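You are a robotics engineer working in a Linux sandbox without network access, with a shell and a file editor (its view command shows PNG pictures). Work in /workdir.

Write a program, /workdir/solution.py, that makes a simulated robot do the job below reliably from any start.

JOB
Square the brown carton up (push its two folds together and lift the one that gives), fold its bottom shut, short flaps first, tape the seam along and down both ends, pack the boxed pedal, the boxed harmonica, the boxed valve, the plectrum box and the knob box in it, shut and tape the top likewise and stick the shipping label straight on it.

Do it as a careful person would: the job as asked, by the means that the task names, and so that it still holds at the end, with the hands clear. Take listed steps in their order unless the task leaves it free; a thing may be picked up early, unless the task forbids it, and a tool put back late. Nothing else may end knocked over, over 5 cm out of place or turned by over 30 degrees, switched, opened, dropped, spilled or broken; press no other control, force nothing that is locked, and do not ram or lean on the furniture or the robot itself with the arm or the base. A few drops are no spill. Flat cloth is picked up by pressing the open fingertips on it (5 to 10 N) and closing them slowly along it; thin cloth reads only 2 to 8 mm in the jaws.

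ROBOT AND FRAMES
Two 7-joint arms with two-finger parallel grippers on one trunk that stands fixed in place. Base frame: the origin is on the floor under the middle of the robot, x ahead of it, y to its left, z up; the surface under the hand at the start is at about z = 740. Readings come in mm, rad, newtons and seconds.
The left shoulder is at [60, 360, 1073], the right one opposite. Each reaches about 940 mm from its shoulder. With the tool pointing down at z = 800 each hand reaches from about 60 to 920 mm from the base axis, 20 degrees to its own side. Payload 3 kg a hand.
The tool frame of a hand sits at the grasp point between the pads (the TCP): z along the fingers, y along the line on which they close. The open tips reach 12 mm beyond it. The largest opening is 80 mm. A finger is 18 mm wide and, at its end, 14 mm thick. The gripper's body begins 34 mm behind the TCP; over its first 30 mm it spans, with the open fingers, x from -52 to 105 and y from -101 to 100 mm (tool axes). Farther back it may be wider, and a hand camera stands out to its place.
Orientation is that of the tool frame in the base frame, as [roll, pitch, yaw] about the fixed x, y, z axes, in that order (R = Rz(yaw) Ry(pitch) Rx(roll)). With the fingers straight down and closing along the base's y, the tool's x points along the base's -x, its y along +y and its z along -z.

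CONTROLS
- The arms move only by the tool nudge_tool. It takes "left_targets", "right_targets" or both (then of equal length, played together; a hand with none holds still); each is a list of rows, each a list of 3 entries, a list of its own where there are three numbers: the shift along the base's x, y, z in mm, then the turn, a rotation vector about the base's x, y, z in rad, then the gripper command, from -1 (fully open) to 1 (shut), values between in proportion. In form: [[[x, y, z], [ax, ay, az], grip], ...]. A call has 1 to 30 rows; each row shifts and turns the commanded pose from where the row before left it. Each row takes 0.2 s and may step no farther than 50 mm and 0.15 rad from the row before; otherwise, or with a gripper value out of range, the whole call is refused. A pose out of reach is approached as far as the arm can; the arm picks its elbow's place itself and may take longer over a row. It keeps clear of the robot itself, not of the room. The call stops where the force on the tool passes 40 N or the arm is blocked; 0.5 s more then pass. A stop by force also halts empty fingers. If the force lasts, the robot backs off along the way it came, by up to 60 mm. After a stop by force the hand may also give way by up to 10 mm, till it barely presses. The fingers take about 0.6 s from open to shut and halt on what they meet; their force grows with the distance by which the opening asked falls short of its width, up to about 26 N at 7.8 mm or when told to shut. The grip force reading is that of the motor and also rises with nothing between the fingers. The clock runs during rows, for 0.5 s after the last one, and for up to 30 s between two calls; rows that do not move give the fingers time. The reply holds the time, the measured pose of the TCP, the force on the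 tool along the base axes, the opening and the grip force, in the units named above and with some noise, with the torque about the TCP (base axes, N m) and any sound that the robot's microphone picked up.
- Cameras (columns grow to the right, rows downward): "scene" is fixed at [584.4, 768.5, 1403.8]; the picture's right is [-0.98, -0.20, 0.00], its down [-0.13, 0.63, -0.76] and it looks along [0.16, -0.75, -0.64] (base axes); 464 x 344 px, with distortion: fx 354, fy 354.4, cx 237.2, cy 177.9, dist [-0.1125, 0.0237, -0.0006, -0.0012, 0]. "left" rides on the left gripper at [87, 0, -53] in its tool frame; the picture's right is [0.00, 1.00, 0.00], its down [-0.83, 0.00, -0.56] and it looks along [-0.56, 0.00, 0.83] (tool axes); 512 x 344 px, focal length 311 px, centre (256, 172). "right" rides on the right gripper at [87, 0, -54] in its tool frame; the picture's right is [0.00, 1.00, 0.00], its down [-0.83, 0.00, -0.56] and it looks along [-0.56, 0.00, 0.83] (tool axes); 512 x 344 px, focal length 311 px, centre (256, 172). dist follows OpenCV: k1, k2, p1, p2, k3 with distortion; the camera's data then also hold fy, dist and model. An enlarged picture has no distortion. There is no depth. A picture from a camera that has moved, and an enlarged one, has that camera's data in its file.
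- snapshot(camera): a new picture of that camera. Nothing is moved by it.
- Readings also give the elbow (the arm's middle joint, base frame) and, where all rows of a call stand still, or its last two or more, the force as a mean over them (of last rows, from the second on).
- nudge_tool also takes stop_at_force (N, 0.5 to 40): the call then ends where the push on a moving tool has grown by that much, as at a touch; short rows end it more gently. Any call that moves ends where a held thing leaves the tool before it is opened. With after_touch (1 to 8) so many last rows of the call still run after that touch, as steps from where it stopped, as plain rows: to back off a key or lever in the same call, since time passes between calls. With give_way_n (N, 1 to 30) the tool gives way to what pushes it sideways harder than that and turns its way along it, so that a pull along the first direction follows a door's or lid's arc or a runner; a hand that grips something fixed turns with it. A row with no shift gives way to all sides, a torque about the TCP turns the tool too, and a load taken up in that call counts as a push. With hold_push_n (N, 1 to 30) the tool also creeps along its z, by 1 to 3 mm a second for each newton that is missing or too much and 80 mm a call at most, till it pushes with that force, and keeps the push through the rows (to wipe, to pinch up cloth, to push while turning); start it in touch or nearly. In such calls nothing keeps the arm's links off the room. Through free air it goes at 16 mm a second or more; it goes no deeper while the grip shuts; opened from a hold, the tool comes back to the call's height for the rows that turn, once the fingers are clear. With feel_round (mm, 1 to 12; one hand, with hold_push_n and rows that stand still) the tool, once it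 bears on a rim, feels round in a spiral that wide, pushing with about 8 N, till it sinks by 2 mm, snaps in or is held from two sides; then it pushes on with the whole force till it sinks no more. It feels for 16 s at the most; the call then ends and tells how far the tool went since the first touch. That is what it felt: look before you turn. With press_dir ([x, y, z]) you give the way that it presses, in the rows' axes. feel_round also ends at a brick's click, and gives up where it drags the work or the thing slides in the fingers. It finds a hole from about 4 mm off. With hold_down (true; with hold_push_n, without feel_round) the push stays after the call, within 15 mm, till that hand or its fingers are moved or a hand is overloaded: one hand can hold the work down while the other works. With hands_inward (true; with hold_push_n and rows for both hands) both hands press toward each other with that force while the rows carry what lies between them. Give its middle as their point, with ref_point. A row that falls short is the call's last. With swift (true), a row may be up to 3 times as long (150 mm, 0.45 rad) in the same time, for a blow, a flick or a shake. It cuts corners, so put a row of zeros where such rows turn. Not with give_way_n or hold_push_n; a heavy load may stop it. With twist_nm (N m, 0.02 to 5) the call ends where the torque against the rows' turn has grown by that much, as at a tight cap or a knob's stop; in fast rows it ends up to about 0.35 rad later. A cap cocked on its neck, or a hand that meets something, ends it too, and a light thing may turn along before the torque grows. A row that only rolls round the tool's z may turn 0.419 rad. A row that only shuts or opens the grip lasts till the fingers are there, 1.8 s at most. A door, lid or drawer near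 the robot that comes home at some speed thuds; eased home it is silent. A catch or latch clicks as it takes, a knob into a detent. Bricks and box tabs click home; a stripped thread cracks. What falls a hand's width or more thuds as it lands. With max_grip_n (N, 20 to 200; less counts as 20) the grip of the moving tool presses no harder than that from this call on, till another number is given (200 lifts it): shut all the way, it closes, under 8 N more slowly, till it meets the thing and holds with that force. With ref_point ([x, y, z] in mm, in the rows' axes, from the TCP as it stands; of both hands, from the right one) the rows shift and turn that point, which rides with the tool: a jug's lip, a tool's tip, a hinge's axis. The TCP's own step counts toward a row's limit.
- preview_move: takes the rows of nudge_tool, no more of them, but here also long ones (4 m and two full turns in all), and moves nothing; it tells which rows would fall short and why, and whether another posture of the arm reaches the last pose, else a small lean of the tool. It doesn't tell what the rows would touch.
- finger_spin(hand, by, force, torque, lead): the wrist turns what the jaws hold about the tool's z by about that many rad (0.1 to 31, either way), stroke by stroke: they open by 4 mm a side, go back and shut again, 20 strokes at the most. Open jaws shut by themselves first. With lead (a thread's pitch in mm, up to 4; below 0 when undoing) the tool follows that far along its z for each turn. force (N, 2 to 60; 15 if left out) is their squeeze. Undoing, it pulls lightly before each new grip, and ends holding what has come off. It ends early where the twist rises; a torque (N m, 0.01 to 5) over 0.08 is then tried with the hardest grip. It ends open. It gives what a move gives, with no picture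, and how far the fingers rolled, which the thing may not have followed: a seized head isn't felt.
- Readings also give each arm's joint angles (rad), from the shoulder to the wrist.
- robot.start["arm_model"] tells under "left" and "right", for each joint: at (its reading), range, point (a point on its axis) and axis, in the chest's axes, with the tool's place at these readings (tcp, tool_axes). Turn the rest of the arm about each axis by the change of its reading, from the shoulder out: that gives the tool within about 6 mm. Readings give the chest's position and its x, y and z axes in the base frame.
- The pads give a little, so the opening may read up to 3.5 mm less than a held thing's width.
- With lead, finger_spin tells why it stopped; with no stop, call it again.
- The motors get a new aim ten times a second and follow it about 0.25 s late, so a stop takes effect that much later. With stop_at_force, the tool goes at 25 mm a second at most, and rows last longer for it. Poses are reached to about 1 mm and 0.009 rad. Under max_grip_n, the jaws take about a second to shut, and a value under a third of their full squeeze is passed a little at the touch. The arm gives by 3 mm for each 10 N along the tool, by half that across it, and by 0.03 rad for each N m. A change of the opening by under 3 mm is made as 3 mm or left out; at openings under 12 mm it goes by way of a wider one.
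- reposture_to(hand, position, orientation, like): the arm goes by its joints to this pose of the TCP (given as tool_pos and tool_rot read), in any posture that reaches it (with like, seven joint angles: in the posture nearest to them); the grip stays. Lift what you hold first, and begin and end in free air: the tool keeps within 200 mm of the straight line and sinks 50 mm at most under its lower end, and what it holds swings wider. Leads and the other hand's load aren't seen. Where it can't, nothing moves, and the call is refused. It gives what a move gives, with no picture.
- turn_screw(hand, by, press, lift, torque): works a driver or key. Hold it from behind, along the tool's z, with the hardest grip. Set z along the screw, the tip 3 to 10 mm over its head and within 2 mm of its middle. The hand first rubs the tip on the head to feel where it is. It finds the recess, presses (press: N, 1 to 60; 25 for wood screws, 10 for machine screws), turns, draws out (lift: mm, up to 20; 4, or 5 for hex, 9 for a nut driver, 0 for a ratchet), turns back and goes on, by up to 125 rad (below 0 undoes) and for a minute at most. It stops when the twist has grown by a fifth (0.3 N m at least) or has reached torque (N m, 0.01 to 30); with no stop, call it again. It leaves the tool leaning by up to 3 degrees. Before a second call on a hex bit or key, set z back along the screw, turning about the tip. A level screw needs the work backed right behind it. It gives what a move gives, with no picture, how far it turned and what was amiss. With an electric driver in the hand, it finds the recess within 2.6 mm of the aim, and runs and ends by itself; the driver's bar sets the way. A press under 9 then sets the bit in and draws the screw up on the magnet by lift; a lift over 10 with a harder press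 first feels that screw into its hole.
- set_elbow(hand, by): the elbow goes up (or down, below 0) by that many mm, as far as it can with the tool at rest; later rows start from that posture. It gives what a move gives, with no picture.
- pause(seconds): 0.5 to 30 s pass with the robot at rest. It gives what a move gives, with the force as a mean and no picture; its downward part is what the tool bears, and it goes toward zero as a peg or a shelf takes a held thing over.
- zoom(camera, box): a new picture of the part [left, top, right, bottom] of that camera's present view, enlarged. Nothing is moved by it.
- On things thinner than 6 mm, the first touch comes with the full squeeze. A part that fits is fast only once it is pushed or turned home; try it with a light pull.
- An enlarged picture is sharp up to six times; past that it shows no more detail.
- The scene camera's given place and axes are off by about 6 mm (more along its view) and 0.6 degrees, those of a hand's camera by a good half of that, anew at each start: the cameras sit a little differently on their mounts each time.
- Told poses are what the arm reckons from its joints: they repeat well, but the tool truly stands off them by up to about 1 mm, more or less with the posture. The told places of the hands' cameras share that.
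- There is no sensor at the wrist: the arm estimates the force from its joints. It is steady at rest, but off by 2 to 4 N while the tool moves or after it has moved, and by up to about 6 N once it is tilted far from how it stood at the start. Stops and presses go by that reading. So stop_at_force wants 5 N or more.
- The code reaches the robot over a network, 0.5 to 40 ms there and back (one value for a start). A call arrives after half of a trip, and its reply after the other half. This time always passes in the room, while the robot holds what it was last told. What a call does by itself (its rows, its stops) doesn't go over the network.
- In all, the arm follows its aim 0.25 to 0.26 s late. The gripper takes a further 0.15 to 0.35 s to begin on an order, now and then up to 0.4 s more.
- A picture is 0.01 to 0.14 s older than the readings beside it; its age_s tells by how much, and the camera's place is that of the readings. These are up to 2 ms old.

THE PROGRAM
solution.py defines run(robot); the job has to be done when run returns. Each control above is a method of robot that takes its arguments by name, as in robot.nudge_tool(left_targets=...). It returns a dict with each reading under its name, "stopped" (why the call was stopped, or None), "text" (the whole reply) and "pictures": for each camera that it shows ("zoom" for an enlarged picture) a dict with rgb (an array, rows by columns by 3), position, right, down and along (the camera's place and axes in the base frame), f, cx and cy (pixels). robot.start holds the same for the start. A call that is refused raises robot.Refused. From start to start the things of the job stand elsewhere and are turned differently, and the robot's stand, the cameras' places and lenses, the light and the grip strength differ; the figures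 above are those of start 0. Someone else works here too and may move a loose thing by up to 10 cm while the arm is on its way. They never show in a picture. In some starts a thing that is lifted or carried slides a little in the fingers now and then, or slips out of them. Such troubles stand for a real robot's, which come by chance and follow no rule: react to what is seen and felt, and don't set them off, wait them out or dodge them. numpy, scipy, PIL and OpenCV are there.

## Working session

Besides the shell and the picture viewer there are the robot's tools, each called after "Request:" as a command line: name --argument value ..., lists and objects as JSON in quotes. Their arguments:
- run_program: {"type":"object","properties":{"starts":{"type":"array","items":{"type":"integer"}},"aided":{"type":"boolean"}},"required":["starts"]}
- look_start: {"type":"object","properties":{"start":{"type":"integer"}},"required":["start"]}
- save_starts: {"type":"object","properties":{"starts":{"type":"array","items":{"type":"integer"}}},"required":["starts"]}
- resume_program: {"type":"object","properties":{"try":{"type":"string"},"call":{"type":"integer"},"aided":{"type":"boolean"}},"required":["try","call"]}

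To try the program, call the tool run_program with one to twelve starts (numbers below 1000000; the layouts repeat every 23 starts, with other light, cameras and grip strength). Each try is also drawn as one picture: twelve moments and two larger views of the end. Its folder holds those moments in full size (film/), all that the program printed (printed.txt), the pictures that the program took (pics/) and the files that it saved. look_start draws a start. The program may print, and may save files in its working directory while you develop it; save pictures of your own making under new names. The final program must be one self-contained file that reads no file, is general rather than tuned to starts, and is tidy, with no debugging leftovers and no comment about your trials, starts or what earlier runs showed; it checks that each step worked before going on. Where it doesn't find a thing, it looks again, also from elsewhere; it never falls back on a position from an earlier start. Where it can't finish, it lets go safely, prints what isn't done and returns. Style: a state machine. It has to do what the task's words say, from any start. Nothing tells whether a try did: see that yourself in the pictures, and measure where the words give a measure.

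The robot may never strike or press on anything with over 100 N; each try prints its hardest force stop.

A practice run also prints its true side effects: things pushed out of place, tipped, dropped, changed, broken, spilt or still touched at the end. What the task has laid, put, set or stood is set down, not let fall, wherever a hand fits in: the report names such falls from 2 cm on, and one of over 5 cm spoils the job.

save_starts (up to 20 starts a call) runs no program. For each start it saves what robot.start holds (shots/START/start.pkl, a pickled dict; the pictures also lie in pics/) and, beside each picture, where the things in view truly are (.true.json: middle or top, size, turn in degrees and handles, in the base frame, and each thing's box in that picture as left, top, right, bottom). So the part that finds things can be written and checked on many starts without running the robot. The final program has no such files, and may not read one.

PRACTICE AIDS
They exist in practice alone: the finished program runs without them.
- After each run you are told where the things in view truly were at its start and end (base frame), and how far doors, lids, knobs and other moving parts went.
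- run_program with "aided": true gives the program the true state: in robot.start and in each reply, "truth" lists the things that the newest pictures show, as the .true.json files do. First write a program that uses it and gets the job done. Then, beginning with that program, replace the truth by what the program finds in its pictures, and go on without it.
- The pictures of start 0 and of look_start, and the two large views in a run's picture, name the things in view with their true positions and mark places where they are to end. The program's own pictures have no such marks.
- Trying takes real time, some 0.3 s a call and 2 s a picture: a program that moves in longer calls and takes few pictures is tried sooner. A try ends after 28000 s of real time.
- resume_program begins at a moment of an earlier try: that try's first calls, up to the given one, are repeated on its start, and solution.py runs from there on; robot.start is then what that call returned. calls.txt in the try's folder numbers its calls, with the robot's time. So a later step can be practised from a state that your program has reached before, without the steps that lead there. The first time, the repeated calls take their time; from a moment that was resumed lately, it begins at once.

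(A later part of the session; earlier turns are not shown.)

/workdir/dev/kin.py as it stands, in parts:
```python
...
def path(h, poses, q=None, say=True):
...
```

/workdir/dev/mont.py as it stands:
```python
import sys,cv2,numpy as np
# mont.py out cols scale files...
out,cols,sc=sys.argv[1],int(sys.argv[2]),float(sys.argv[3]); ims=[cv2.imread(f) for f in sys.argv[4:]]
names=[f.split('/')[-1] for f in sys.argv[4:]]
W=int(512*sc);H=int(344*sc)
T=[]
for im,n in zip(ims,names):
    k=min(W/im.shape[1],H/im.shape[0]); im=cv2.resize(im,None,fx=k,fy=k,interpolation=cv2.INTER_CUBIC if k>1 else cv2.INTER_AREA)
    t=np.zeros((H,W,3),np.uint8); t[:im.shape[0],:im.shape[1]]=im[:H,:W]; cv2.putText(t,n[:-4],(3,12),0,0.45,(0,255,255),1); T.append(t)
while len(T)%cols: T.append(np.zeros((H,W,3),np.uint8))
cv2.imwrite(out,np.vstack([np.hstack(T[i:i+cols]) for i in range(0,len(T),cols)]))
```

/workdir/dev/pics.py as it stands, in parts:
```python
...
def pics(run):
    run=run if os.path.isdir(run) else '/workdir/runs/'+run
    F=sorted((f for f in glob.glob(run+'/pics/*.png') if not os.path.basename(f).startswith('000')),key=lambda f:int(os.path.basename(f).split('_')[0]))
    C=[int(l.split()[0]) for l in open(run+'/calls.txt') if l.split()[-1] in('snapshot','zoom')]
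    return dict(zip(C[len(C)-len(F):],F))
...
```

```bash
cd /workdir; sed -n 401,800p src/p5*.py
```

```text
        if max(carton.flaps[:2]) < -32:
            return self.pick

        def axes_at(hand, outward, angle):
            lean = np.interp(angle, (-40, 4), (0, 0.14)) * (hand == "left")
            return frame(-Z - lean * outward - 0.36 * SIDE[hand] * carton.left, x=outward)

        self.arms.park("left")
        self.spread(carton.near, carton.flaps[:2], -68, axes_at)
        self.carton = replace(carton, flaps=(-40, -40) + carton.flaps[2:])
        return self.spread_short

    def folding(self, axis, angle, radius, leans, apart=0):
        """Both hands on the outside of two opposite flaps; spread flaps are taken by their free edges.

        The wrists lean away from the flaps by leans, and each toward its own side by apart.
        """
        def aim(hand, side):
            outward = side * axis
            axes = rot(self.carton.near, side * apart) @ pointing(-outward, leans[hand], outward)
            if angle < 0:
                return touching(hand, self.carton.on_flap(outward, angle, 75, 2) - 20 * Z, outward, axes)
            return touching(hand, self.carton.on_flap(outward, angle, radius, 2),
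                            outward * cosd(angle) + Z * sind(angle), axes)
        return both(aim)

    def fold_short(self):
        """Bend the short flaps well past level, so that they spring back to lie under the long ones."""
        arms, carton = self.arms, self.carton

        def hands(angle):
            return self.folding(carton.near, angle, np.interp(angle, (40, 100, 146), (55, 31, 29)),
                                {"left": np.interp(angle, (-14, 0, 60), (0, 8, 25)),
                                 "right": np.interp(angle, (-14, 0, 60), (0, 5, 14))},
                                np.interp(angle, (90, 146), (14, 2)))

        first = min(carton.flaps[:2]) - 6
        outside = shifted(hands(first), lambda side: 8 * side * carton.near)
        arms.park("left")
        over = carton.rim + 100 - outside["left"].at[2]
        arms.go(shifted(outside, lambda side: over * Z + 120 * side * carton.left), raised(outside, over))
        arms.go(outside, step=20)
        arms.go(*map(hands, np.linspace(first, 146, math.ceil((146 - first) / 10) + 1)), step=6)
        for _ in range(3):
            arms.go({hand: arms.aim[hand].moved(aim.at - arms.pose(hand).at) for hand, aim in hands(146).items()},
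                    step=3, wait=5)
        arms.pause(18)
        arms.go(raised(hands(130), 30), raised(hands(70), 55), step=15)
        arms.go(shifted(hands(70), lambda side: 100 * Z + 150 * side * carton.left))
        if min(self.see_carton(flaps=(88, 88) + carton.flaps[2:]).flaps[:2]) < 83:
            return self.fold_short
        return self.fold_long

    def fold_long(self):
        arms, carton = self.arms, self.carton

        def hands(angle):
            share = np.clip(angle / 60, 0, 1)
            stage = self.folding(carton.left, angle, np.interp(angle, (20, 88), (55, 40)), dict.fromkeys(SIDE, 17 * share))
            return shifted(stage, lambda side: 22 * side * share * carton.near)

        first = min(carton.flaps[2:]) - 8
        outside = shifted(hands(first), lambda side: 10 * side * carton.left)
        arms.park("left")
        arms.go(raised(outside, 90))
        arms.go(outside, step=20)
        for angles in (np.linspace(first, max(first, 35), 9), np.linspace(max(first, 35), 88, 8)):
            arms.go(*map(hands, angles), step=7)
            if max(math.dist(arms.pose(hand).at, arms.aim[hand].at) for hand in SIDE) > 11:
                arms.go(raised(hands(angles[0]), 30), step=15)
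                raise Setback("the long flaps catch on the short ones")
        arms.pause(12)
        arms.go(shifted(hands(88), lambda side: 100 * Z + 25 * side * carton.left), step=15)
        if min(self.see_carton(flaps=AJAR).flaps[2:]) < 34:
            return self.fold_long
        self.done(f"fold the {self.end}")
        return self.take_gun

    # ------------------------------------------------------------------------ tape

    def holds_gun(self):
        return self.arms.aim["right"].opening == 0 and 17 < self.arms.pose("right").opening < 30

    def feeder_gap(self, aim):
        """How far the body of the right hand keeps off the feeder and the label that stands out from it."""
        body = aim.at + vec(*itertools.product(range(-20, 21, 10), range(-101, -60, 10), (-34, -50))) @ aim.axes.T
        body = (body - vec(*self.label[:2], TABLE)) @ rot(Z, self.label[2])
        return min((np.abs(body - middle) - half).max(1).min()
                   for middle, half in (((26, 0, 0), (60, 59, 75)), ((0, 0, 0), (57, 38, 75))))

    def grasp_gun(self, grip):
        """Put the fingers round the handle, slide them up against the roll, and shut them."""
        arms, ahead = self.arms, rot(Z, self.gun[2]) @ X
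        behind = grip.moved(-9 * ahead)
        arms.move("right", behind.backed(110), replace(behind.backed(60), opening=80), step=30)
        if not self.eyes.gun_lies_at(self.gun):
            raise Setback("the tape gun has been moved")
        if "put the tape gun back" not in self.to_do:
            self.to_do.append("put the tape gun back")
        arms.move("right", behind.backed(50), wait=3)
        if not arms.move("right", behind, step=5, stop_at_force=8):
            arms.grip("right", 28)
            arms.move("right", Aim(grip.at + 4 * ahead), step=2)
            if 19 < arms.grip("right", 0) < 27:
                return
        arms.grip("right", 50)
        raise Setback("the gun's handle is not between the fingers")

    def release_gun(self, grip):
        arms = self.arms
        arms.move("right", replace(grip, opening=0).moved(25 * Z), step=25)
        arms.move("right", replace(grip, opening=0).moved(-8 * Z), step=3, stop_at_force=8)
        arms.grip("right", 50)
        arms.move("right", grip.backed(40), grip.backed(40).moved(80 * Z), step=15)

    def tidy_gun(self):
        """See that the gun lies at its place, and far enough from the feeder to be taken there."""
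        self.arms.park("left")
        self.gun = self.eyes.gun(self.gun)
        goal, wanted = self.gun_place, "tape the top" in self.to_do
        astray = math.dist(self.gun[:2], goal[:2]) > 7 or abs(wrapped(self.gun[2] - goal[2], 360)) > 8
        if not astray and (self.feeder_gap(gun_grip(self.gun)) > 0 or not wanted):
            self.done("put the tape gun back")
            return self.next_step()
        roll = next((roll for roll in range(0, 25, 4) if self.feeder_gap(gun_grip(self.gun, roll=roll)) > 3), 24)
        self.grasp_gun(gun_grip(self.gun, roll=roll))
        lift = 12 if math.dist(self.gun[:2], goal[:2]) < 60 else 260
        self.arms.move("right", *(replace(gun_grip(pose, roll=roll), opening=0).moved(lift * Z) for pose in (self.gun, goal)),
                       step=15, turn=4)
        self.gun = goal
        self.release_gun(gun_grip(goal, roll=roll))
        return self.tidy_gun

    def gun_at(self, near, up, slope, left=0):
        """The right hand such that the roller is at this point from the carton's top, the gun rising at slope."""
        axes = rot(Z, self.carton.yaw) @ rot(Y, slope - 90) @ frame(Y, x=Z) @ rot(Y, -GUN_SLANT)
        return Aim(self.carton.point(near, left, up + 1.5) - axes @ self.roller, axes, 0)

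    def gun_swing(self, grip):
        """Aims from over the gun's place to where it hangs beside the carton, with the roller kept low."""
        ends = grip.moved(60 * Z), self.gun_at(-110, 805 - self.carton.rim, 80, -180)
        rollers = np.linspace(*(aim.at + aim.axes @ self.roller for aim in ends), 6)
        turns = turning("right", ends[0].axes, ends[1].axes, 5).as_matrix() @ ends[0].axes
        return [Aim(roller - axes @ self.roller, axes, 0) for roller, axes in zip(rollers, turns)]

    def take_gun(self):
        self.see_carton()
        self.arms.park("left")
        self.gun = self.eyes.gun(self.gun)
        grip = gun_grip(self.gun)
        if self.feeder_gap(grip) <= 0 or abs(self.gun[2]) > 35:
            return self.tidy_gun
        self.grasp_gun(grip)
        self.roller = ROLLER
        return self.tape

    def feel(self, aim_at, values, normal, force):
        """Step the roller through the values until it pushes with this force, or pries the jaws; returns that value."""
        arms = self.arms
        arms.move("right", aim_at(values[0]), step=4)
        arms.settle("right")
        rest, opening = arms.force("right"), arms.pose("right").opening
        for value in values[1:]:
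            arms.move("right", aim_at(value), wait=2)
            if (arms.force("right") - rest) @ normal >= force or arms.pose("right").opening > opening + 0.3:
                return value
        raise Setback("the roller does not meet the carton")

    def tape(self):
        """Hold the long flaps shut with the left hand; roll the tape up the far end, along the seam and down the near end."""
        arms, carton, gun = self.arms, self.carton, self.gun_at
        arms.move("left", Aim(carton.point(60, 0, 125), pointing(-carton.near, 12, carton.near), 60),
                  Aim(carton.point(60, 0, 72)))
        arms.move("left", Aim(carton.point(60, 0, 17)), Aim(carton.point(60, 0, 9)), step=4)
        arms.hold_down("left", 24)
        if arms.pose("left").at[2] > carton.rim + 18.5:
            raise Setback("the long flaps do not come down level")

        arms.move("right", *self.gun_swing(gun_grip(self.gun)), gun(-145, -74, 80, -130), gun(-145, -74, 80), step=25)
        far = self.feel(lambda near: gun(near, -74, 80), [-135, *np.arange(-126, -100, 2)], -carton.near, 7)
        arms.move("right", gun(far + 2, -74, 80), gun(far + 5, -4, 80), step=6)
        arms.move("right", gun(far - 8, 6, 82), gun(-118, 22, 90), gun(-103, 26, 90), step=4)
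        top = self.feel(lambda up: gun(-103, up, 90), [22, *np.arange(19, 0, -1.5)], Z, 7)
        self.roller = self.roller - (top - 8.8) * vec(cosd(GUN_SLANT), 0, -sind(GUN_SLANT))
        arms.move("right", gun(-50, 8.5, 85), step=5)

        arms.lift_off("left")
        arms.move("left", Aim(carton.point(60, 130, 80)), Aim(carton.point(-20, 130, 70), pointing(-carton.left, 38, carton.left), 0),
                  Aim(carton.point(-20, 64, 35)), Aim(carton.point(-20, 62, 19)), step=30)
        arms.hold_down("left", 22, press_dir=[0, 0, -1])
        arms.move("right", gun(30, 7.5, 55), gun(90, 3.5, 27), gun(106, 3.5, 25), step=6)
        corner = [gun(113.5 + 19 * sind(angle), 15 * cosd(angle), 25) for angle in (0, 30, 60, 90)]
        arms.move("right", gun(108, 13, 25), *corner, gun(134, -8, 13), step=4)
        near = self.feel(lambda near: gun(near, -8, 13), [131, *np.arange(128, 108, -1)], carton.near, 6.5)
        arms.move("right", gun(near - 1, -8, 13), gun(near - 2, -74, 13), step=5)

        arms.heard = ""
        arms.move("right", gun(near + 6, -74, 15), gun(near + 10, -74, 40), gun(near + 25, -74, 48), gun(205, -72, 48), step=5, turn=3)
        for pull in range(220, 290, 15):
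            arms.move("right", gun(pull, -72, 48), step=5)
            if "snap" in arms.heard:
                break
        arms.lift_off("left")
        arms.park("left")
        arms.move("right", gun(190, 45, 55))
        self.carton = replace(carton, flaps=SHUT)
        return self.return_gun

    def return_gun(self):
        arms = self.arms
        grip = gun_grip(self.gun)
        grip = grip.moved(grip.axes @ (ROLLER - self.roller))
        now = arms.aim["right"]
        if now.axes[2, 2] > -0.7:
            roller = now.at + now.axes @ self.roller - self.carton.point(0, 0, 0)
            if roller @ self.carton.left > -125:
                up = max(roller[2], 45 if self.carton.shut else 85)
                arms.move("right", now.moved((up - roller[2]) * Z), self.gun_at(-40, up, 80, -180))
            arms.move("right", *self.gun_swing(grip)[::-1], step=25)
        arms.settle("right")
        self.release_gun(grip)
        arms.park("right")
        return self.check_tape

    def check_tape(self):
        seam, *tails = self.eyes.tape_cover(self.see_carton(flaps=SHUT))
        if seam < 0.5:
            self.carton = replace(self.carton, flaps=AJAR)
        elif seam > 0.9 and min(tails) > 0.65:
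            self.done(f"tape the {self.end}")
        return self.tidy_gun

    # ------------------------------------------------------------------------ packing

    def holds(self, block):
        """Whether a block lies within the carton's walls."""
        offset = block.centre - self.carton.point(0, 0, 0)
        return abs(offset @ self.carton.near) < 105 and abs(offset @ self.carton.left) < 70 and offset[2] < 0

    def pick(self):
        """Find the next item; take it, unless it is in the carton already."""
        arms = self.arms
        item = next((item for item in GOODS if item not in self.packed), None)
        if not item:
            return self.spread_long
        carton = self.see_carton()
        block = self.eyes.goods(item, self.places + [vec(*self.board[:2], 770), carton.point(0, 0, -50)])
        if self.holds(block):
            return self.count_in(item, block)
        block = block.resting_on((BOARD_LEVEL, TABLE))
        grip, width = goods_grip(block, 2 if item is VALVE else -3, vec(self.edge + 222, self.left_end + 10, BENCH_LEVEL),
                                 carton.blocks()[2].corners().max(0))
        self.places = [block.centre]
        arms.move("left", replace(grip, opening=80).backed(120), replace(grip, opening=80).backed(45), step=30)
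        if not self.eyes.lies_at(item, block):
            raise Setback(f"the {item.name} has been moved")
        arms.move("left", grip.backed(25), wait=4)
        arms.move("left", grip, step=5, stop_at_force=8)
        if math.dist(arms.pose("left").at, grip.at) > 5 or not -5 < arms.grip("left", 0) - width < 10:
            arms.grip("left", grip.opening)
            raise Setback(f"the {item.name} is not between the fingers")
        self.held = item, block, grip, width
        return self.stow

    def count_in(self, item, block):
        self.packed[item] = block.resting_on([FLOOR_LEVEL, *(under.top() for under in self.packed.values())])
        self.places = []
        self.done(f"pack the {item.name}")
        return self.pick

    def planned_place(self, item):
        """Where (near, left) an item belongs in the stack."""
        middle = (self.packed[PEDAL].centre - self.carton.point(0, 0, 0)) @ self.carton.near if self.packed else -3
        return np.clip(middle, -9, 6) + PACKING[item][0], PACKING[item][1]

    def resting_place(self, item, size):
        """Where (near, left) a block can lie safely on those before it, the height of its bed, and that under the fingers."""
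        carton = self.carton

        def heights(near, left, half_near, half_left):
            grid = vec(*itertools.product(np.linspace(-half_near, half_near, 13), np.linspace(-half_left, half_left, 13)))
            spots = carton.point(near, left, 0) + grid @ vec(carton.near, carton.left)
            levels = [np.where(block.hides(spots * vec(1, 1, 0), spots + 100 * Z), block.top(), 0)
                      for block in self.packed.values()]
            return grid.astype(np.float32), np.max(levels + [np.full(len(grid), FLOOR_LEVEL)], axis=0)

        def cost(place):
            grid, levels = heights(*place, size[0] / 2 + 4, size[1] / 2)
            margin = cv2.pointPolygonTest(cv2.convexHull(grid[levels > levels.max() - 6]), (0, 0), True)
            top = levels.max() + size[2]
            swept = abs(place[0]) + size[0] / 2 - np.interp(top, (783, 809, 833), (55, 38, 31))
            return math.dist(place, wanted) + 3 * max(0, 7 - margin) + 4 * max(0, top - PACKING[item][2]) + 5 * max(0, swept)

        wanted = self.planned_place(item)
        place = min(itertools.product(range(-24, 25), range(wanted[1] - 4, wanted[1] + 5, 4)), key=cost)
        return place, heights(*place, size[0] / 2, size[1] / 2)[1].max(), heights(*place, size[0] / 2 + 20, 12)[1].max()

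    def stow(self):
        """Lower the held item onto its place, with the hand's body kept in the middle of the carton."""
        arms, carton = self.arms, self.carton
        item, block, grip, width = self.held
        size = width, block.size[0] + block.size[1] - width, block.size[2]
        (near, left), bed, beside = self.resting_place(item, size)
        hang = grip.at[2] - block.corners()[:, 2].min()

        def inside(near, z):
            roll = np.interp(near, (-18, -6, 8, 16), (-12, 0, 0, 7))
            return Aim(carton.point(near, left, z - carton.rim), rot(carton.left, roll) @ pointing(carton.left, 18, carton.left))

        self.places = [carton.point(0, 0, -50), block.centre]
        arms.shift("left", 30 * Z, step=10)
        arms.move("left", Aim(vec(min(grip.at[0], 750), grip.at[1], 955)), leaned("left", inside(0, 955)), inside(near, 875),
                  step=25)
        arms.move("left", inside(near, max(bed + hang, beside + 16, 777) + 14), step=10)
        arms.touch_down("left", inside(near, 775))
        if item is VALVE and beside > bed + 10:     # slide it onto the pedal, with the harmonica before it
            near = np.clip(self.planned_place(item)[0], near - 12, near)
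            arms.move("left", inside(near, arms.aim["left"].at[2] + 3), step=2)
            arms.touch_down("left", inside(near, 775))
        if arms.pose("left").opening < 15:
            raise Dropped(f"the {item.name} has left the fingers")
        set_down = abs(arms.pose("left").at[2] - hang - bed) < 7
        arms.grip("left", arms.pose("left").opening + 10)
        self.held = None
        arms.move("left", inside(near, 875), step=10)
        arms.move("left", leaned("left", inside(0, 955)))
        block = Block(carton.point(near, left, (bed if set_down else FLOOR_LEVEL) + size[2] / 2 - carton.rim),
                      rot(Z, carton.yaw), size)
        with contextlib.suppress(Setback):      # others may hide it
            block = self.eyes.goods(item, [block.centre])
        return self.count_in(item, block) if self.holds(block) else self.pick

    def put_back(self):
        arms, (_, block, grip, _) = self.arms, self.held
        holding = replace(grip, opening=0)
        arms.move("left", Aim(vec(*arms.aim["left"].at[:2], 960)), Aim(vec(min(grip.at[0], 750), grip.at[1], 960)),
                  holding.moved(25 * Z), step=25)
        arms.move("left", holding.moved(-5 * Z), step=3, stop_at_force=6)
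        arms.grip("left", grip.opening)
        self.held, self.places = None, [block.centre]
        arms.move("left", grip.backed(120))
        return self.spread_long

    # ------------------------------------------------------------------------ label

    def take_label(self):
        arms = self.arms
        self.see_carton()
        arms.park("left")
        self.label = self.eyes.label(self.label, 300)
        forward = rot(Z, self.label[2]) @ X
        grip = label_grip(vec(*self.label[:2], LABEL_LEVEL + 14) - 33 * forward, forward, 45)
        arms.move("right", replace(grip, opening=66).moved(90 * Z - 50 * forward), grip.moved(-50 * forward))
        arms.move("right", grip, step=10)
        arms.grip("right", 0)
        arms.move("right", grip.moved(20 * Z - 5 * forward), grip.moved(60 * Z - 10 * forward), grip.moved(130 * Z - 20 * forward), step=6)
        return self.stick_label

    def stick_label(self):
        """Lay the label down from its far end on, press it, and draw the fingers off its near end."""
        arms, carton = self.arms, self.carton

        def laying(near, up, pitch):
            return label_grip(carton.point(near + 4.5, LABEL_ASIDE, up + 1.75), -carton.near, pitch)

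        arms.reposture("right", laying(45, 1010 - carton.rim, 50).moved(-150 * carton.left), vec(0, 0.3, 0.5, 2, -1.4, 0.7, 0.2))
        arms.move("right", laying(45, 135, 45), step=25)
        arms.move("right", laying(5, 92, 35), step=10, wait=3)
        arms.move("right", laying(5, 68, 35), laying(14, 56, 40), laying(24, 38, 47), laying(27, 16, 59), step=4, wait=4)
        arms.move("right", replace(laying(27, 19, 59), opening=14), wait=4)
        arms.move("right", laying(55, 38, 55), step=4)
        arms.move("right", laying(100, 90, 55), step=8)
        arms.park()
        return self.press_label

    def press_label(self):
        arms, carton = self.arms, self.carton
        self.label = self.eyes.stuck_label(carton)
        turn = rot(Z, self.label[2])
        spots = [Aim(placed(vec(along, across, carton.rim + 14), self.label), turn @ pointing(-Y, 8, Y), 0)
                 for along in (44, 0, -44) for across in (20, -20)]
        arms.move("left", spots[0].moved(80 * Z))
        arms.move("left", *(spot.moved(lift * Z) for spot in spots for lift in (12, -3, -3, 12)), step=5)
        self.label = self.eyes.stuck_label(carton)
        if abs(wrapped(self.label[2] - carton.yaw, 180)) < 6:
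            self.done("stick the label on")
            return self.next_step()
        return None


def run(robot):
    Job(robot).run()
```

```bash
cd /workdir; ls runs/068_start9 | head -30; tail -40 runs/068_start9/log.txt
```

```text
calls.txt
film
film.png
log.txt
pics
printed.txt
solution.py
states.txt
trace.txt
vision.txt
[131] 317s spread_long
     see carton  660,17,-8.7,0.4,-0.4,-0.5,0.4,-0.1  #134 x2
[145] 362s spread_long
     see carton  658,16,-8.5,0.6,-0.7,-55,-54,0.3  #149 x2
[152] 372s fold_short
     see carton  661,15,-8.8,93,88,-56,-55,-0.8  #167 x2
[170] 433s fold_long
     see carton  661,14,-5.4,93,89,44,44,-2.1  #181 x2
[184] 479s take_gun
     see carton  661,14,-5.3,92,89,44,43,-2.2  #187 x2
     see gun  742,-170,-10  #194 x1
[202] 514s tape
SETBACK [206] tape: stopped in row 19 (right hand): the held thing left the tool; the commanded pose is now the measured one
[211] 538s check_tape
     see carton  661,18,-2.9,90,90,90,90,-1.1 err -1.2,0.2,0.1,-1.9,2.2,38,39,1.0 BAD #214 x2
     see tape_cover  0.0,0.0,0.0  #220 x2
[223] 556s tidy_gun
     see gun  FAIL BAD #228 x4
SETBACK [237] tidy_gun: the tape gun is not to be seen lying on the table
[238] 579s tidy_gun
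     see gun  FAIL BAD #241 x4
SETBACK [250] tidy_gun: the tape gun is not to be seen lying on the table
[251] 596s tidy_gun
     see gun  FAIL BAD #254 x4
SETBACK [263] tidy_gun: the tape gun is not to be seen lying on the table
[264] 614s tidy_gun
     see gun  FAIL BAD #267 x4
SETBACK [276] tidy_gun: the tape gun is not to be seen lying on the table
[277] 631s tidy_gun
     see gun  FAIL BAD #280 x4
SETBACK [289] tidy_gun: the tape gun is not to be seen lying on the table
[290] 648s tidy_gun
     see gun  FAIL BAD #293 x4
SETBACK [302] tidy_gun: the tape gun is not to be seen lying on the table
[303] 664s tidy_gun
     see gun  FAIL BAD #306 x4
SETBACK [315] tidy_gun: the tape gun is not to be seen lying on the table
[316] 680s tidy_gun
     see gun  FAIL BAD #319 x4
SETBACK [328] tidy_gun: the tape gun is not to be seen lying on the table
```

```bash
cd /workdir; cat dev/b.py; cat dev/tail2.py; cat dev/pics.py
```

```text
"""b.py final | [cheat] [stop=a,b] [resume=runs/x:call] [goto=state] [limit=n]"""
import sys, glob, py_compile
A=dict((a.split('=')+[1])[:2] for a in sys.argv[1:]); parts=[open(f).read().rstrip('\n')+'\n' for f in sorted(glob.glob('/workdir/src/p*.py'))]
s='\n\n'.join(parts); off=s[:s.index(parts[-1])].count('\n')
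if 'final' not in A:
    res,base=None,0
    if 'resume' in A:
        r,base=A['resume'].split(':'); base=int(base); res=[l for l in open(f'/workdir/{r}/states.txt') if l.startswith('(%d,'%base)][-1].strip(); import re; res=re.sub(r", 'recover': <[^}]*>",'',res).replace('float32','np.float32').replace('np.np.','np.')
    s+='\nONCE=%r'%('once' in A)
    s+='\nCHEAT=%r; STOP=%r; RESUME=%r; BASE=%d; GOTO=%r; LIMIT=%d; OFFSET=%d\n'%('cheat' in A,A.get('stop','').split(','),res,base,A.get('goto'),int(A.get('limit',1200)),off)+open('/workdir/dev/tail2.py').read()
if 'exp' in A: s+=open(A['exp']).read()
open('/workdir/solution.py','w').write(s); py_compile.compile('/workdir/solution.py',doraise=True)


# ---- development only
import sys, time
np.set_printoptions(precision=4, suppress=True, linewidth=100000)
array = np.array
class Spy:
    def __init__(s, robot):
        s.r = robot; s.start = robot.start; s.Refused = robot.Refused; s.n = 0; s.truth = {}; s.known = {}; s.pics = []; s.t = 0; s.trace = open('trace.txt', 'w')
    def __getattr__(s, name):
        def call(**kw):
            rep = getattr(s.r, name)(**kw); s.n += 1; s.t = rep.get('time_s', s.t)
            if name == 'snapshot':
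                s.pics.append((s.n, kw['camera']))
                for t in rep.get('truth') or []: s.truth[t['name']] = s.known[t['name']] = t
            fr = sys._getframe(1)
            while fr and not isinstance(fr.f_locals.get('self'), Job): fr = fr.f_back
            hands = [h for h in SIDE if h + '_targets' in kw] or list(SIDE)
            extra = [l for l in rep['text'].split('\n') if l.split(':')[0] not in rep and l.strip()]
            if 'left_tool_pos' in rep and name != 'snapshot':
                print(s.n + BASE, '%.0fs' % s.t, fr and '%s:%d' % (fr.f_code.co_name, fr.f_lineno - OFFSET), name[:3], *['%s%s F%s o%.1f g%.0f q%s' % (h[0], np.round(rep[h + '_tool_pos']).astype(int), np.round(rep[h + '_force']).astype(int), rep[h + '_opening'], rep[h + '_finger_force'], np.round(rep[h + '_joint angles'], 2)) for h in hands], (rep['stopped'] or '')[:100], *[l[:200] for l in extra], file=s.trace, flush=True)
            return rep
        return call
def fmt(v): return ','.join('%.0f' % x if abs(x) >= 10 else '%.1f' % x for x in np.ravel(v))
def true_of(spy, name, args, got):
    T = spy.truth; c = T.get('brown carton')
    if name in ('flat', 'calibrate') and c: return vec(*placed(vec(0, -75, 0), (*c['centre'][:2], c['yaw'] + 90))[:2], c['yaw'] + 90)
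    if name == 'gun' and 'red tape gun' in T: g = T['red tape gun']; return vec(*placed(vec(35, 11, 0), (*g['centre'][:2], g['yaw']))[:2], g['yaw'])
    if name in ('label', 'stuck_label') and 'shipping label' in T: g = T['shipping label']; return vec(*g['centre'][:2], wrapped(g['yaw'] + 90, 180))
    if name == 'board' and 'goods board' in T: g = T['goods board']; return vec(*g['centre'][:2], wrapped(g['yaw'] + 90, 180))
    if name == 'goods' and args[0].name in T: g = T[args[0].name]; return Block(vec(*g['centre']), rot(Z, g['yaw']) @ rot(X, g['tilt'] if g['tilt'] < 30 else 0), args[0].size)
    if name == 'carton' and c:
        k = args[0]; p = vec(*c['centre'])
        if k.stance == 'lying':
            w = [T[n]['now'] for n in ('brown carton left wall',) if n in T] + [180 - T[n]['now'] for n in ('brown carton back wall',) if n in T]
            k = replace(k, yaw=wrapped(c['yaw'] + 90, 180), skew=90 - w[0] if w else k.skew); p = p - 76.75 * sind(k.skew) * k.left
            return replace(k, x=p[0], y=p[1])
        k = replace(k, yaw=k.yaw + wrapped(c['yaw'] - k.yaw, 180)); p = p + k.left * 76.7 * np.sign((k.point(0, 0, 0) - p) @ k.left); k = replace(k, x=p[0], y=p[1]); fl = list(k.flaps)
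        for n, t in T.items():
            if 'flap' in n and abs(t['pivot'][2] - k.rim) < 20:
                d = vec(*t['pivot']) - k.point(0, 0, 0); a = vec(*t['axis'])
                fl[(0 if d @ k.near > 0 else 1) if abs(a @ k.left) > .7 else (2 if d @ k.left > 0 else 3)] = t['now']
        return replace(k, flaps=tuple(fl))
def numbers(v):
    if isinstance(v, tuple) and len(v) == 2: v = v[0]
    if isinstance(v, Carton): return vec(v.x, v.y, v.yaw, *(v.flaps if v.stance != 'lying' else ()), v.skew)
    if isinstance(v, Block): return vec(*v.centre, wrapped(math.degrees(math.atan2(v.axes[1, 0], v.axes[0, 0])), 180), math.degrees(math.acos(min(1, v.axes[2, 2]))))
    return np.ravel(np.array(v, float))
def watch(name):
    inner = getattr(Eyes, name)
    def outer(self, *args):
        spy = self.arms.robot; spy.truth = {}; spy.pics = []; t0 = time.process_time(); before = {k: v.copy() for k, v in self.mount.items()}; got = trouble = None
        try: got = inner(self, *args)
        except Setback as e: trouble = e
        truth = true_of(spy, name, args, got); bad = got is None; text = 'FAIL' if bad else fmt(numbers(got))
        if truth is not None:
            if got is not None:
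                err = numbers(got) - numbers(truth)
                if name == 'goods': err[3] = wrapped(err[3], 180)
                bad = np.abs(err).max() > 6; text += ' err ' + fmt(err) if np.abs(err).max() > 2.5 else ''
            else: text += ' true ' + fmt(numbers(truth))
        if name == 'board' and got: text += ' corner ' + fmt(got[1])
        if name not in ('lies_at', 'gun_lies_at') or not got: print('     see', name, args[0].name if 'goods' in name else '', text, 'BAD' * int(bad), '#%d' % (spy.pics[0][0] + BASE) if spy.pics else '', 'x%d' % len(spy.pics), file=LOG, flush=True)
        if name != 'table_edge': print(repr(dict(name=name, args=args, pics=spy.pics, mount=before, brown=self.brown, truth=truth, cpu=time.process_time() - t0)).replace('\n', ''), file=VLOG, flush=True)
        if CHEAT and truth is not None and name in ('carton', 'goods', 'stuck_label') and bad: return truth
        if CHEAT and name == 'tape_cover': return 1, 1, 1
        if CHEAT and name.endswith('lies_at'): return True
        if trouble: raise trouble
        return got
    setattr(Eyes, name, outer)
for _n in ('flat', 'calibrate', 'board', 'gun', 'label', 'carton', 'goods', 'tape_cover', 'stuck_label', 'lies_at', 'gun_lies_at'): watch(_n)
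STATES = 'survey align square overbend stand turn turn_upright spread_long spread_short fold_short fold_long tidy_gun take_gun tape return_gun check_tape pick stow put_back take_label stick_label press_label'.split()
class Stop(Exception): pass
def log_state(name):
    inner = getattr(Job, name)
    @functools.wraps(inner)
    def outer(self):
        spy = self.arms.robot
        if name in STOP or spy.n > LIMIT: raise Stop
        print('[%d] %.0fs %s' % (spy.n + BASE, spy.t, name), file=LOG, flush=True)
        d = {k: v for k, v in vars(self).items() if k not in ('arms', 'eyes', 'recover', 'survey')}
        print(repr((spy.n + BASE, name, d, self.eyes.mount, self.eyes.brown, self.arms.aim)).replace('\n', ''), file=SLOG, flush=True)
        return inner(self)
    setattr(Job, name, outer)
for _n in STATES:
    if hasattr(Job, _n): log_state(_n)
def run(robot):
    global VLOG, SLOG, LOG
    LOG = open('log.txt', 'w')
    VLOG, SLOG = open('vision.txt', 'w'), open('states.txt', 'w')
    job = Job(Spy(robot))
    if RESUME:
        _, name, d, job.eyes.mount, job.eyes.brown, job.arms.aim = eval(RESUME); vars(job).update(d); first = [getattr(job, GOTO or name)]; survey = job.survey
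        job.survey = lambda: first.pop() if first else survey(); job.survey.__name__ = 'survey'
    inner = job.recover
    def recover(state):
        print('SETBACK [%d] %s: %s' % (job.arms.robot.n + BASE, state.__name__, sys.exc_info()[1]), file=LOG, flush=True)
        if ONCE: raise Stop
        return inner(state)
    job.recover = recover
    try: job.run()
    except Stop: print('stopped for development')
"""pictures of a run by call number: pics(run) -> {call: path}; CLI: pics.py run cols scale call call ... -> tmp/m.png"""
import glob, sys, os, json, numpy as np
from PIL import Image
def pics(run):
    run=run if os.path.isdir(run) else '/workdir/runs/'+run
    F=sorted((f for f in glob.glob(run+'/pics/*.png') if not os.path.basename(f).startswith('000')),key=lambda f:int(os.path.basename(f).split('_')[0]))
    C=[int(l.split()[0]) for l in open(run+'/calls.txt') if l.split()[-1] in('snapshot','zoom')]
    return dict(zip(C[len(C)-len(F):],F))
def load(path):
    d={k:np.array(v) if isinstance(v,list) else v for k,v in json.load(open(path[:-3]+'json')).items()}; d['rgb']=np.array(Image.open(path).convert('RGB')); return d
if __name__=='__main__':
    P=pics(sys.argv[1]); os.system('rm -f /workdir/tmp/m.png; python3 /workdir/dev/mont.py /workdir/tmp/m.png %s %s '%tuple(sys.argv[2:4])+' '.join(P[int(c)] for c in sys.argv[4:]))
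```

```bash
cd /workdir; python3 dev/pics.py 068_start9 3 1 194 214 216 228 230 233; grep -n "^20[0-9] " runs/068_start9/trace.txt | cut -c1-330; cat runs/068_start9/printed.txt | tail -8; ls runs/068_start9/film
```

```text
161:200 510s grasp_gun:502 nud r[ 662 -181  771] F[ 1 -1  1] o27.9 g0 q[ 0.21  0.68  0.04  2.02 -0.7   0.22  1.07] 
162:201 512s grasp_gun:503 nud r[ 674 -184  770] F[-1  0  0] o28.2 g0 q[ 0.18  0.7   0.05  1.98 -0.68  0.23  1.03] 
163:202 514s grasp_gun:504 nud r[ 674 -184  770] F[ 1 -1  1] o22.0 g35 q[ 0.18  0.7   0.06  1.98 -0.67  0.24  1.03] 
164:203 518s tape:572 nud l[602  19 989] F[ 0  0 -1] o60.1 g0 q[ 0.15  0.31  0.45  1.96 -0.34  0.74  0.72] 
165:204 522s tape:574 nud l[602  18 933] F[ 1 -1 13] o58.9 g0 q[ 0.19  0.4   0.4   1.99 -0.42  0.63  0.78] 
166:205 523s tape:575 nud l[602  16 932] F[-5  0 24] o58.9 g0 q[ 0.19  0.4   0.4   1.99 -0.42  0.63  0.78] 
167:206 528s tape:579 nud r[ 761 -171  991] F[-1 -1  3] o0.0 g27 q[-0.66  0.87  0.92  1.66  0.86  0.83  0.92] stopped in row 19 (right hand): the held thing left the tool; the commanded pose is now the measured
168:207 529s back_off:133 nud l[600  19 992] F[ 0 -2  2] o60.1 g0 q[ 0.17  0.3   0.44  1.97 -0.34  0.74  0.71] 
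169:208 531s back_off:133 pau l[600  19 992] F[ 0 -2  2] o60.1 g0 q[ 0.17  0.3   0.44  1.97 -0.34  0.74  0.71] r[ 761 -171  991] F[ 0 -1  5] o0.0 g27 q[-0.66  0.87  0.92  1.66  0.86  0.84  0.92] 
170:209 532s back_off:133 nud r[ 759 -186 1055] F[1 0 4] o0.0 g27 q[-0.71  0.75  0.95  1.67  0.87  0.91  1.  ] 
tidy_gun: the tape gun is not to be seen lying on the table
tidy_gun: the tape gun is not to be seen lying on the table
tidy_gun: the tape gun is not to be seen lying on the table
tidy_gun: the tape gun is not to be seen lying on the table
tidy_gun: the tape gun is not to be seen lying on the table
tidy_gun: the tape gun is not to be seen lying on the table
tidy_gun: the tape gun is not to be seen lying on the table
Not done: tape the bottom, turn the carton upright, pack the boxed pedal, pack the boxed harmonica, pack the boxed valve, pack the plectrum box, pack the knob box, fold the top, tape the top, stick the label on, put the tape gun back
00_0s.png
01_27s.png
02_52s.png
03_87s.png
04_118s.png
05_154s.png
06_210s.png
07_270s.png
08_341s.png
09_466s.png
10_579s.png
11_697s.pngTraceback (most recent call last):
  File "/workdir/dev/pics.py", line 12, in <module>
    P=pics(sys.argv[1]); os.system('rm -f /workdir/tmp/m.png; python3 /workdir/dev/mont.py /workdir/tmp/m.png %s %s '%tuple(sys.argv[2:4])+' '.join(P[int(c)] for c in sys.argv[4:]))
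                                                                                                                                           ~~~~~~~~^^^^^^^^^^^^^^^^^^^^^^^^^^^^^^^^^
  File "/workdir/dev/pics.py", line 12, in <genexpr>
    P=pics(sys.argv[1]); os.system('rm -f /workdir/tmp/m.png; python3 /workdir/dev/mont.py /workdir/tmp/m.png %s %s '%tuple(sys.argv[2:4])+' '.join(P[int(c)] for c in sys.argv[4:]))
                                                                                                                                                    ~^^^^^^^^
KeyError: 216
```

View /workdir/runs/068_start9/film.png

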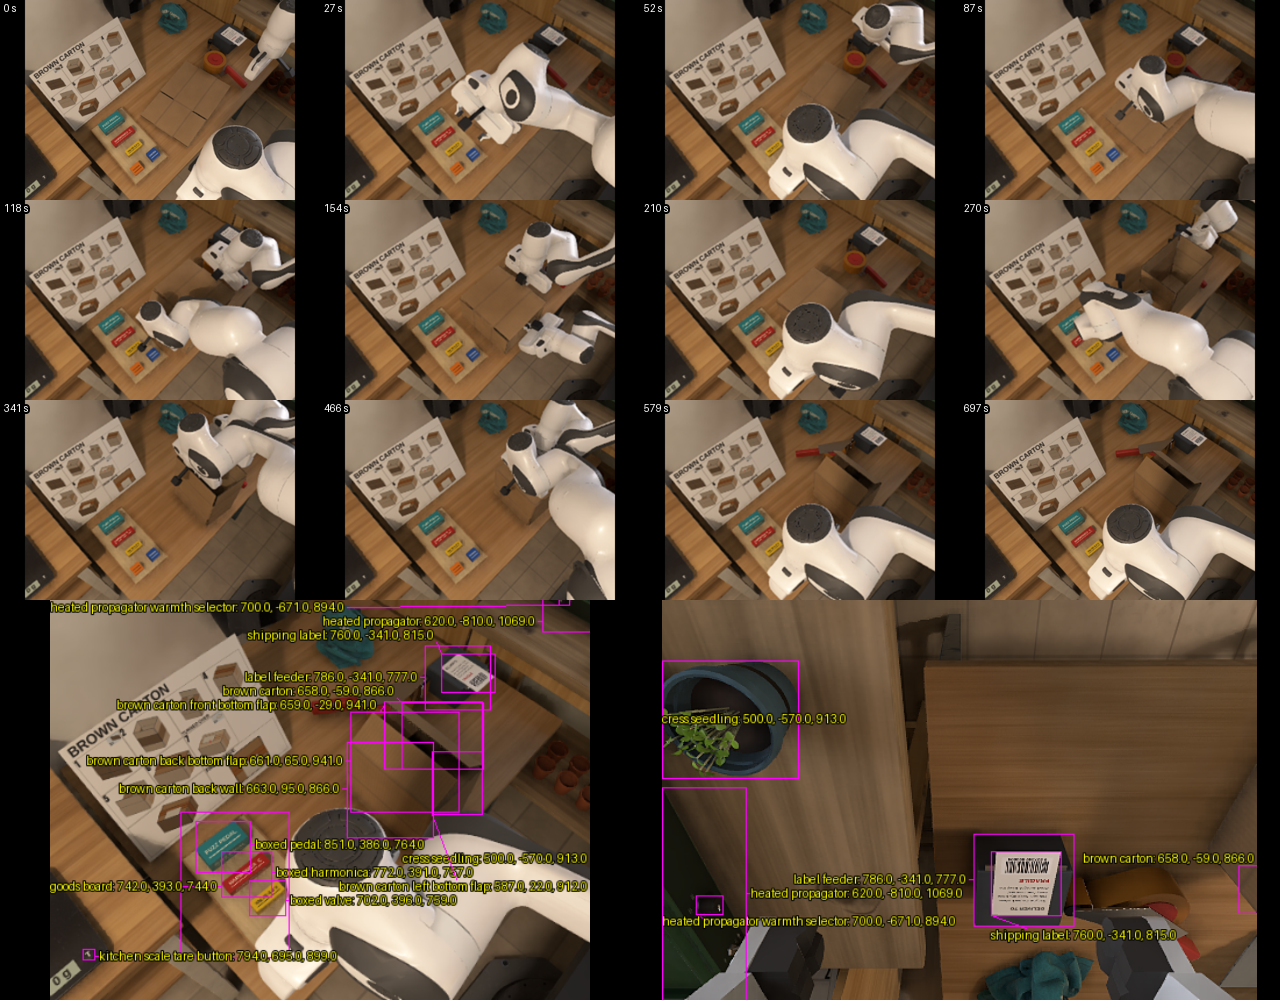

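```bash
cd /workdir; python3 -c "
import sys; sys.path.insert(0,'dev')
from pics import pics
print([k for k in pics('068_start9') if 190<k<245])
print([k for k in pics('062_start7') if 570<k<640])
"; python3 dev/pics.py 068_start9 3 1 194 214 228 231 234 237
```

```text
[194, 197, 214, 217, 220, 223, 228, 231, 234, 237, 241, 244]
[588, 591, 594, 597, 601, 604, 607, 610, 614, 617, 620, 623, 627, 630, 633, 636]
```

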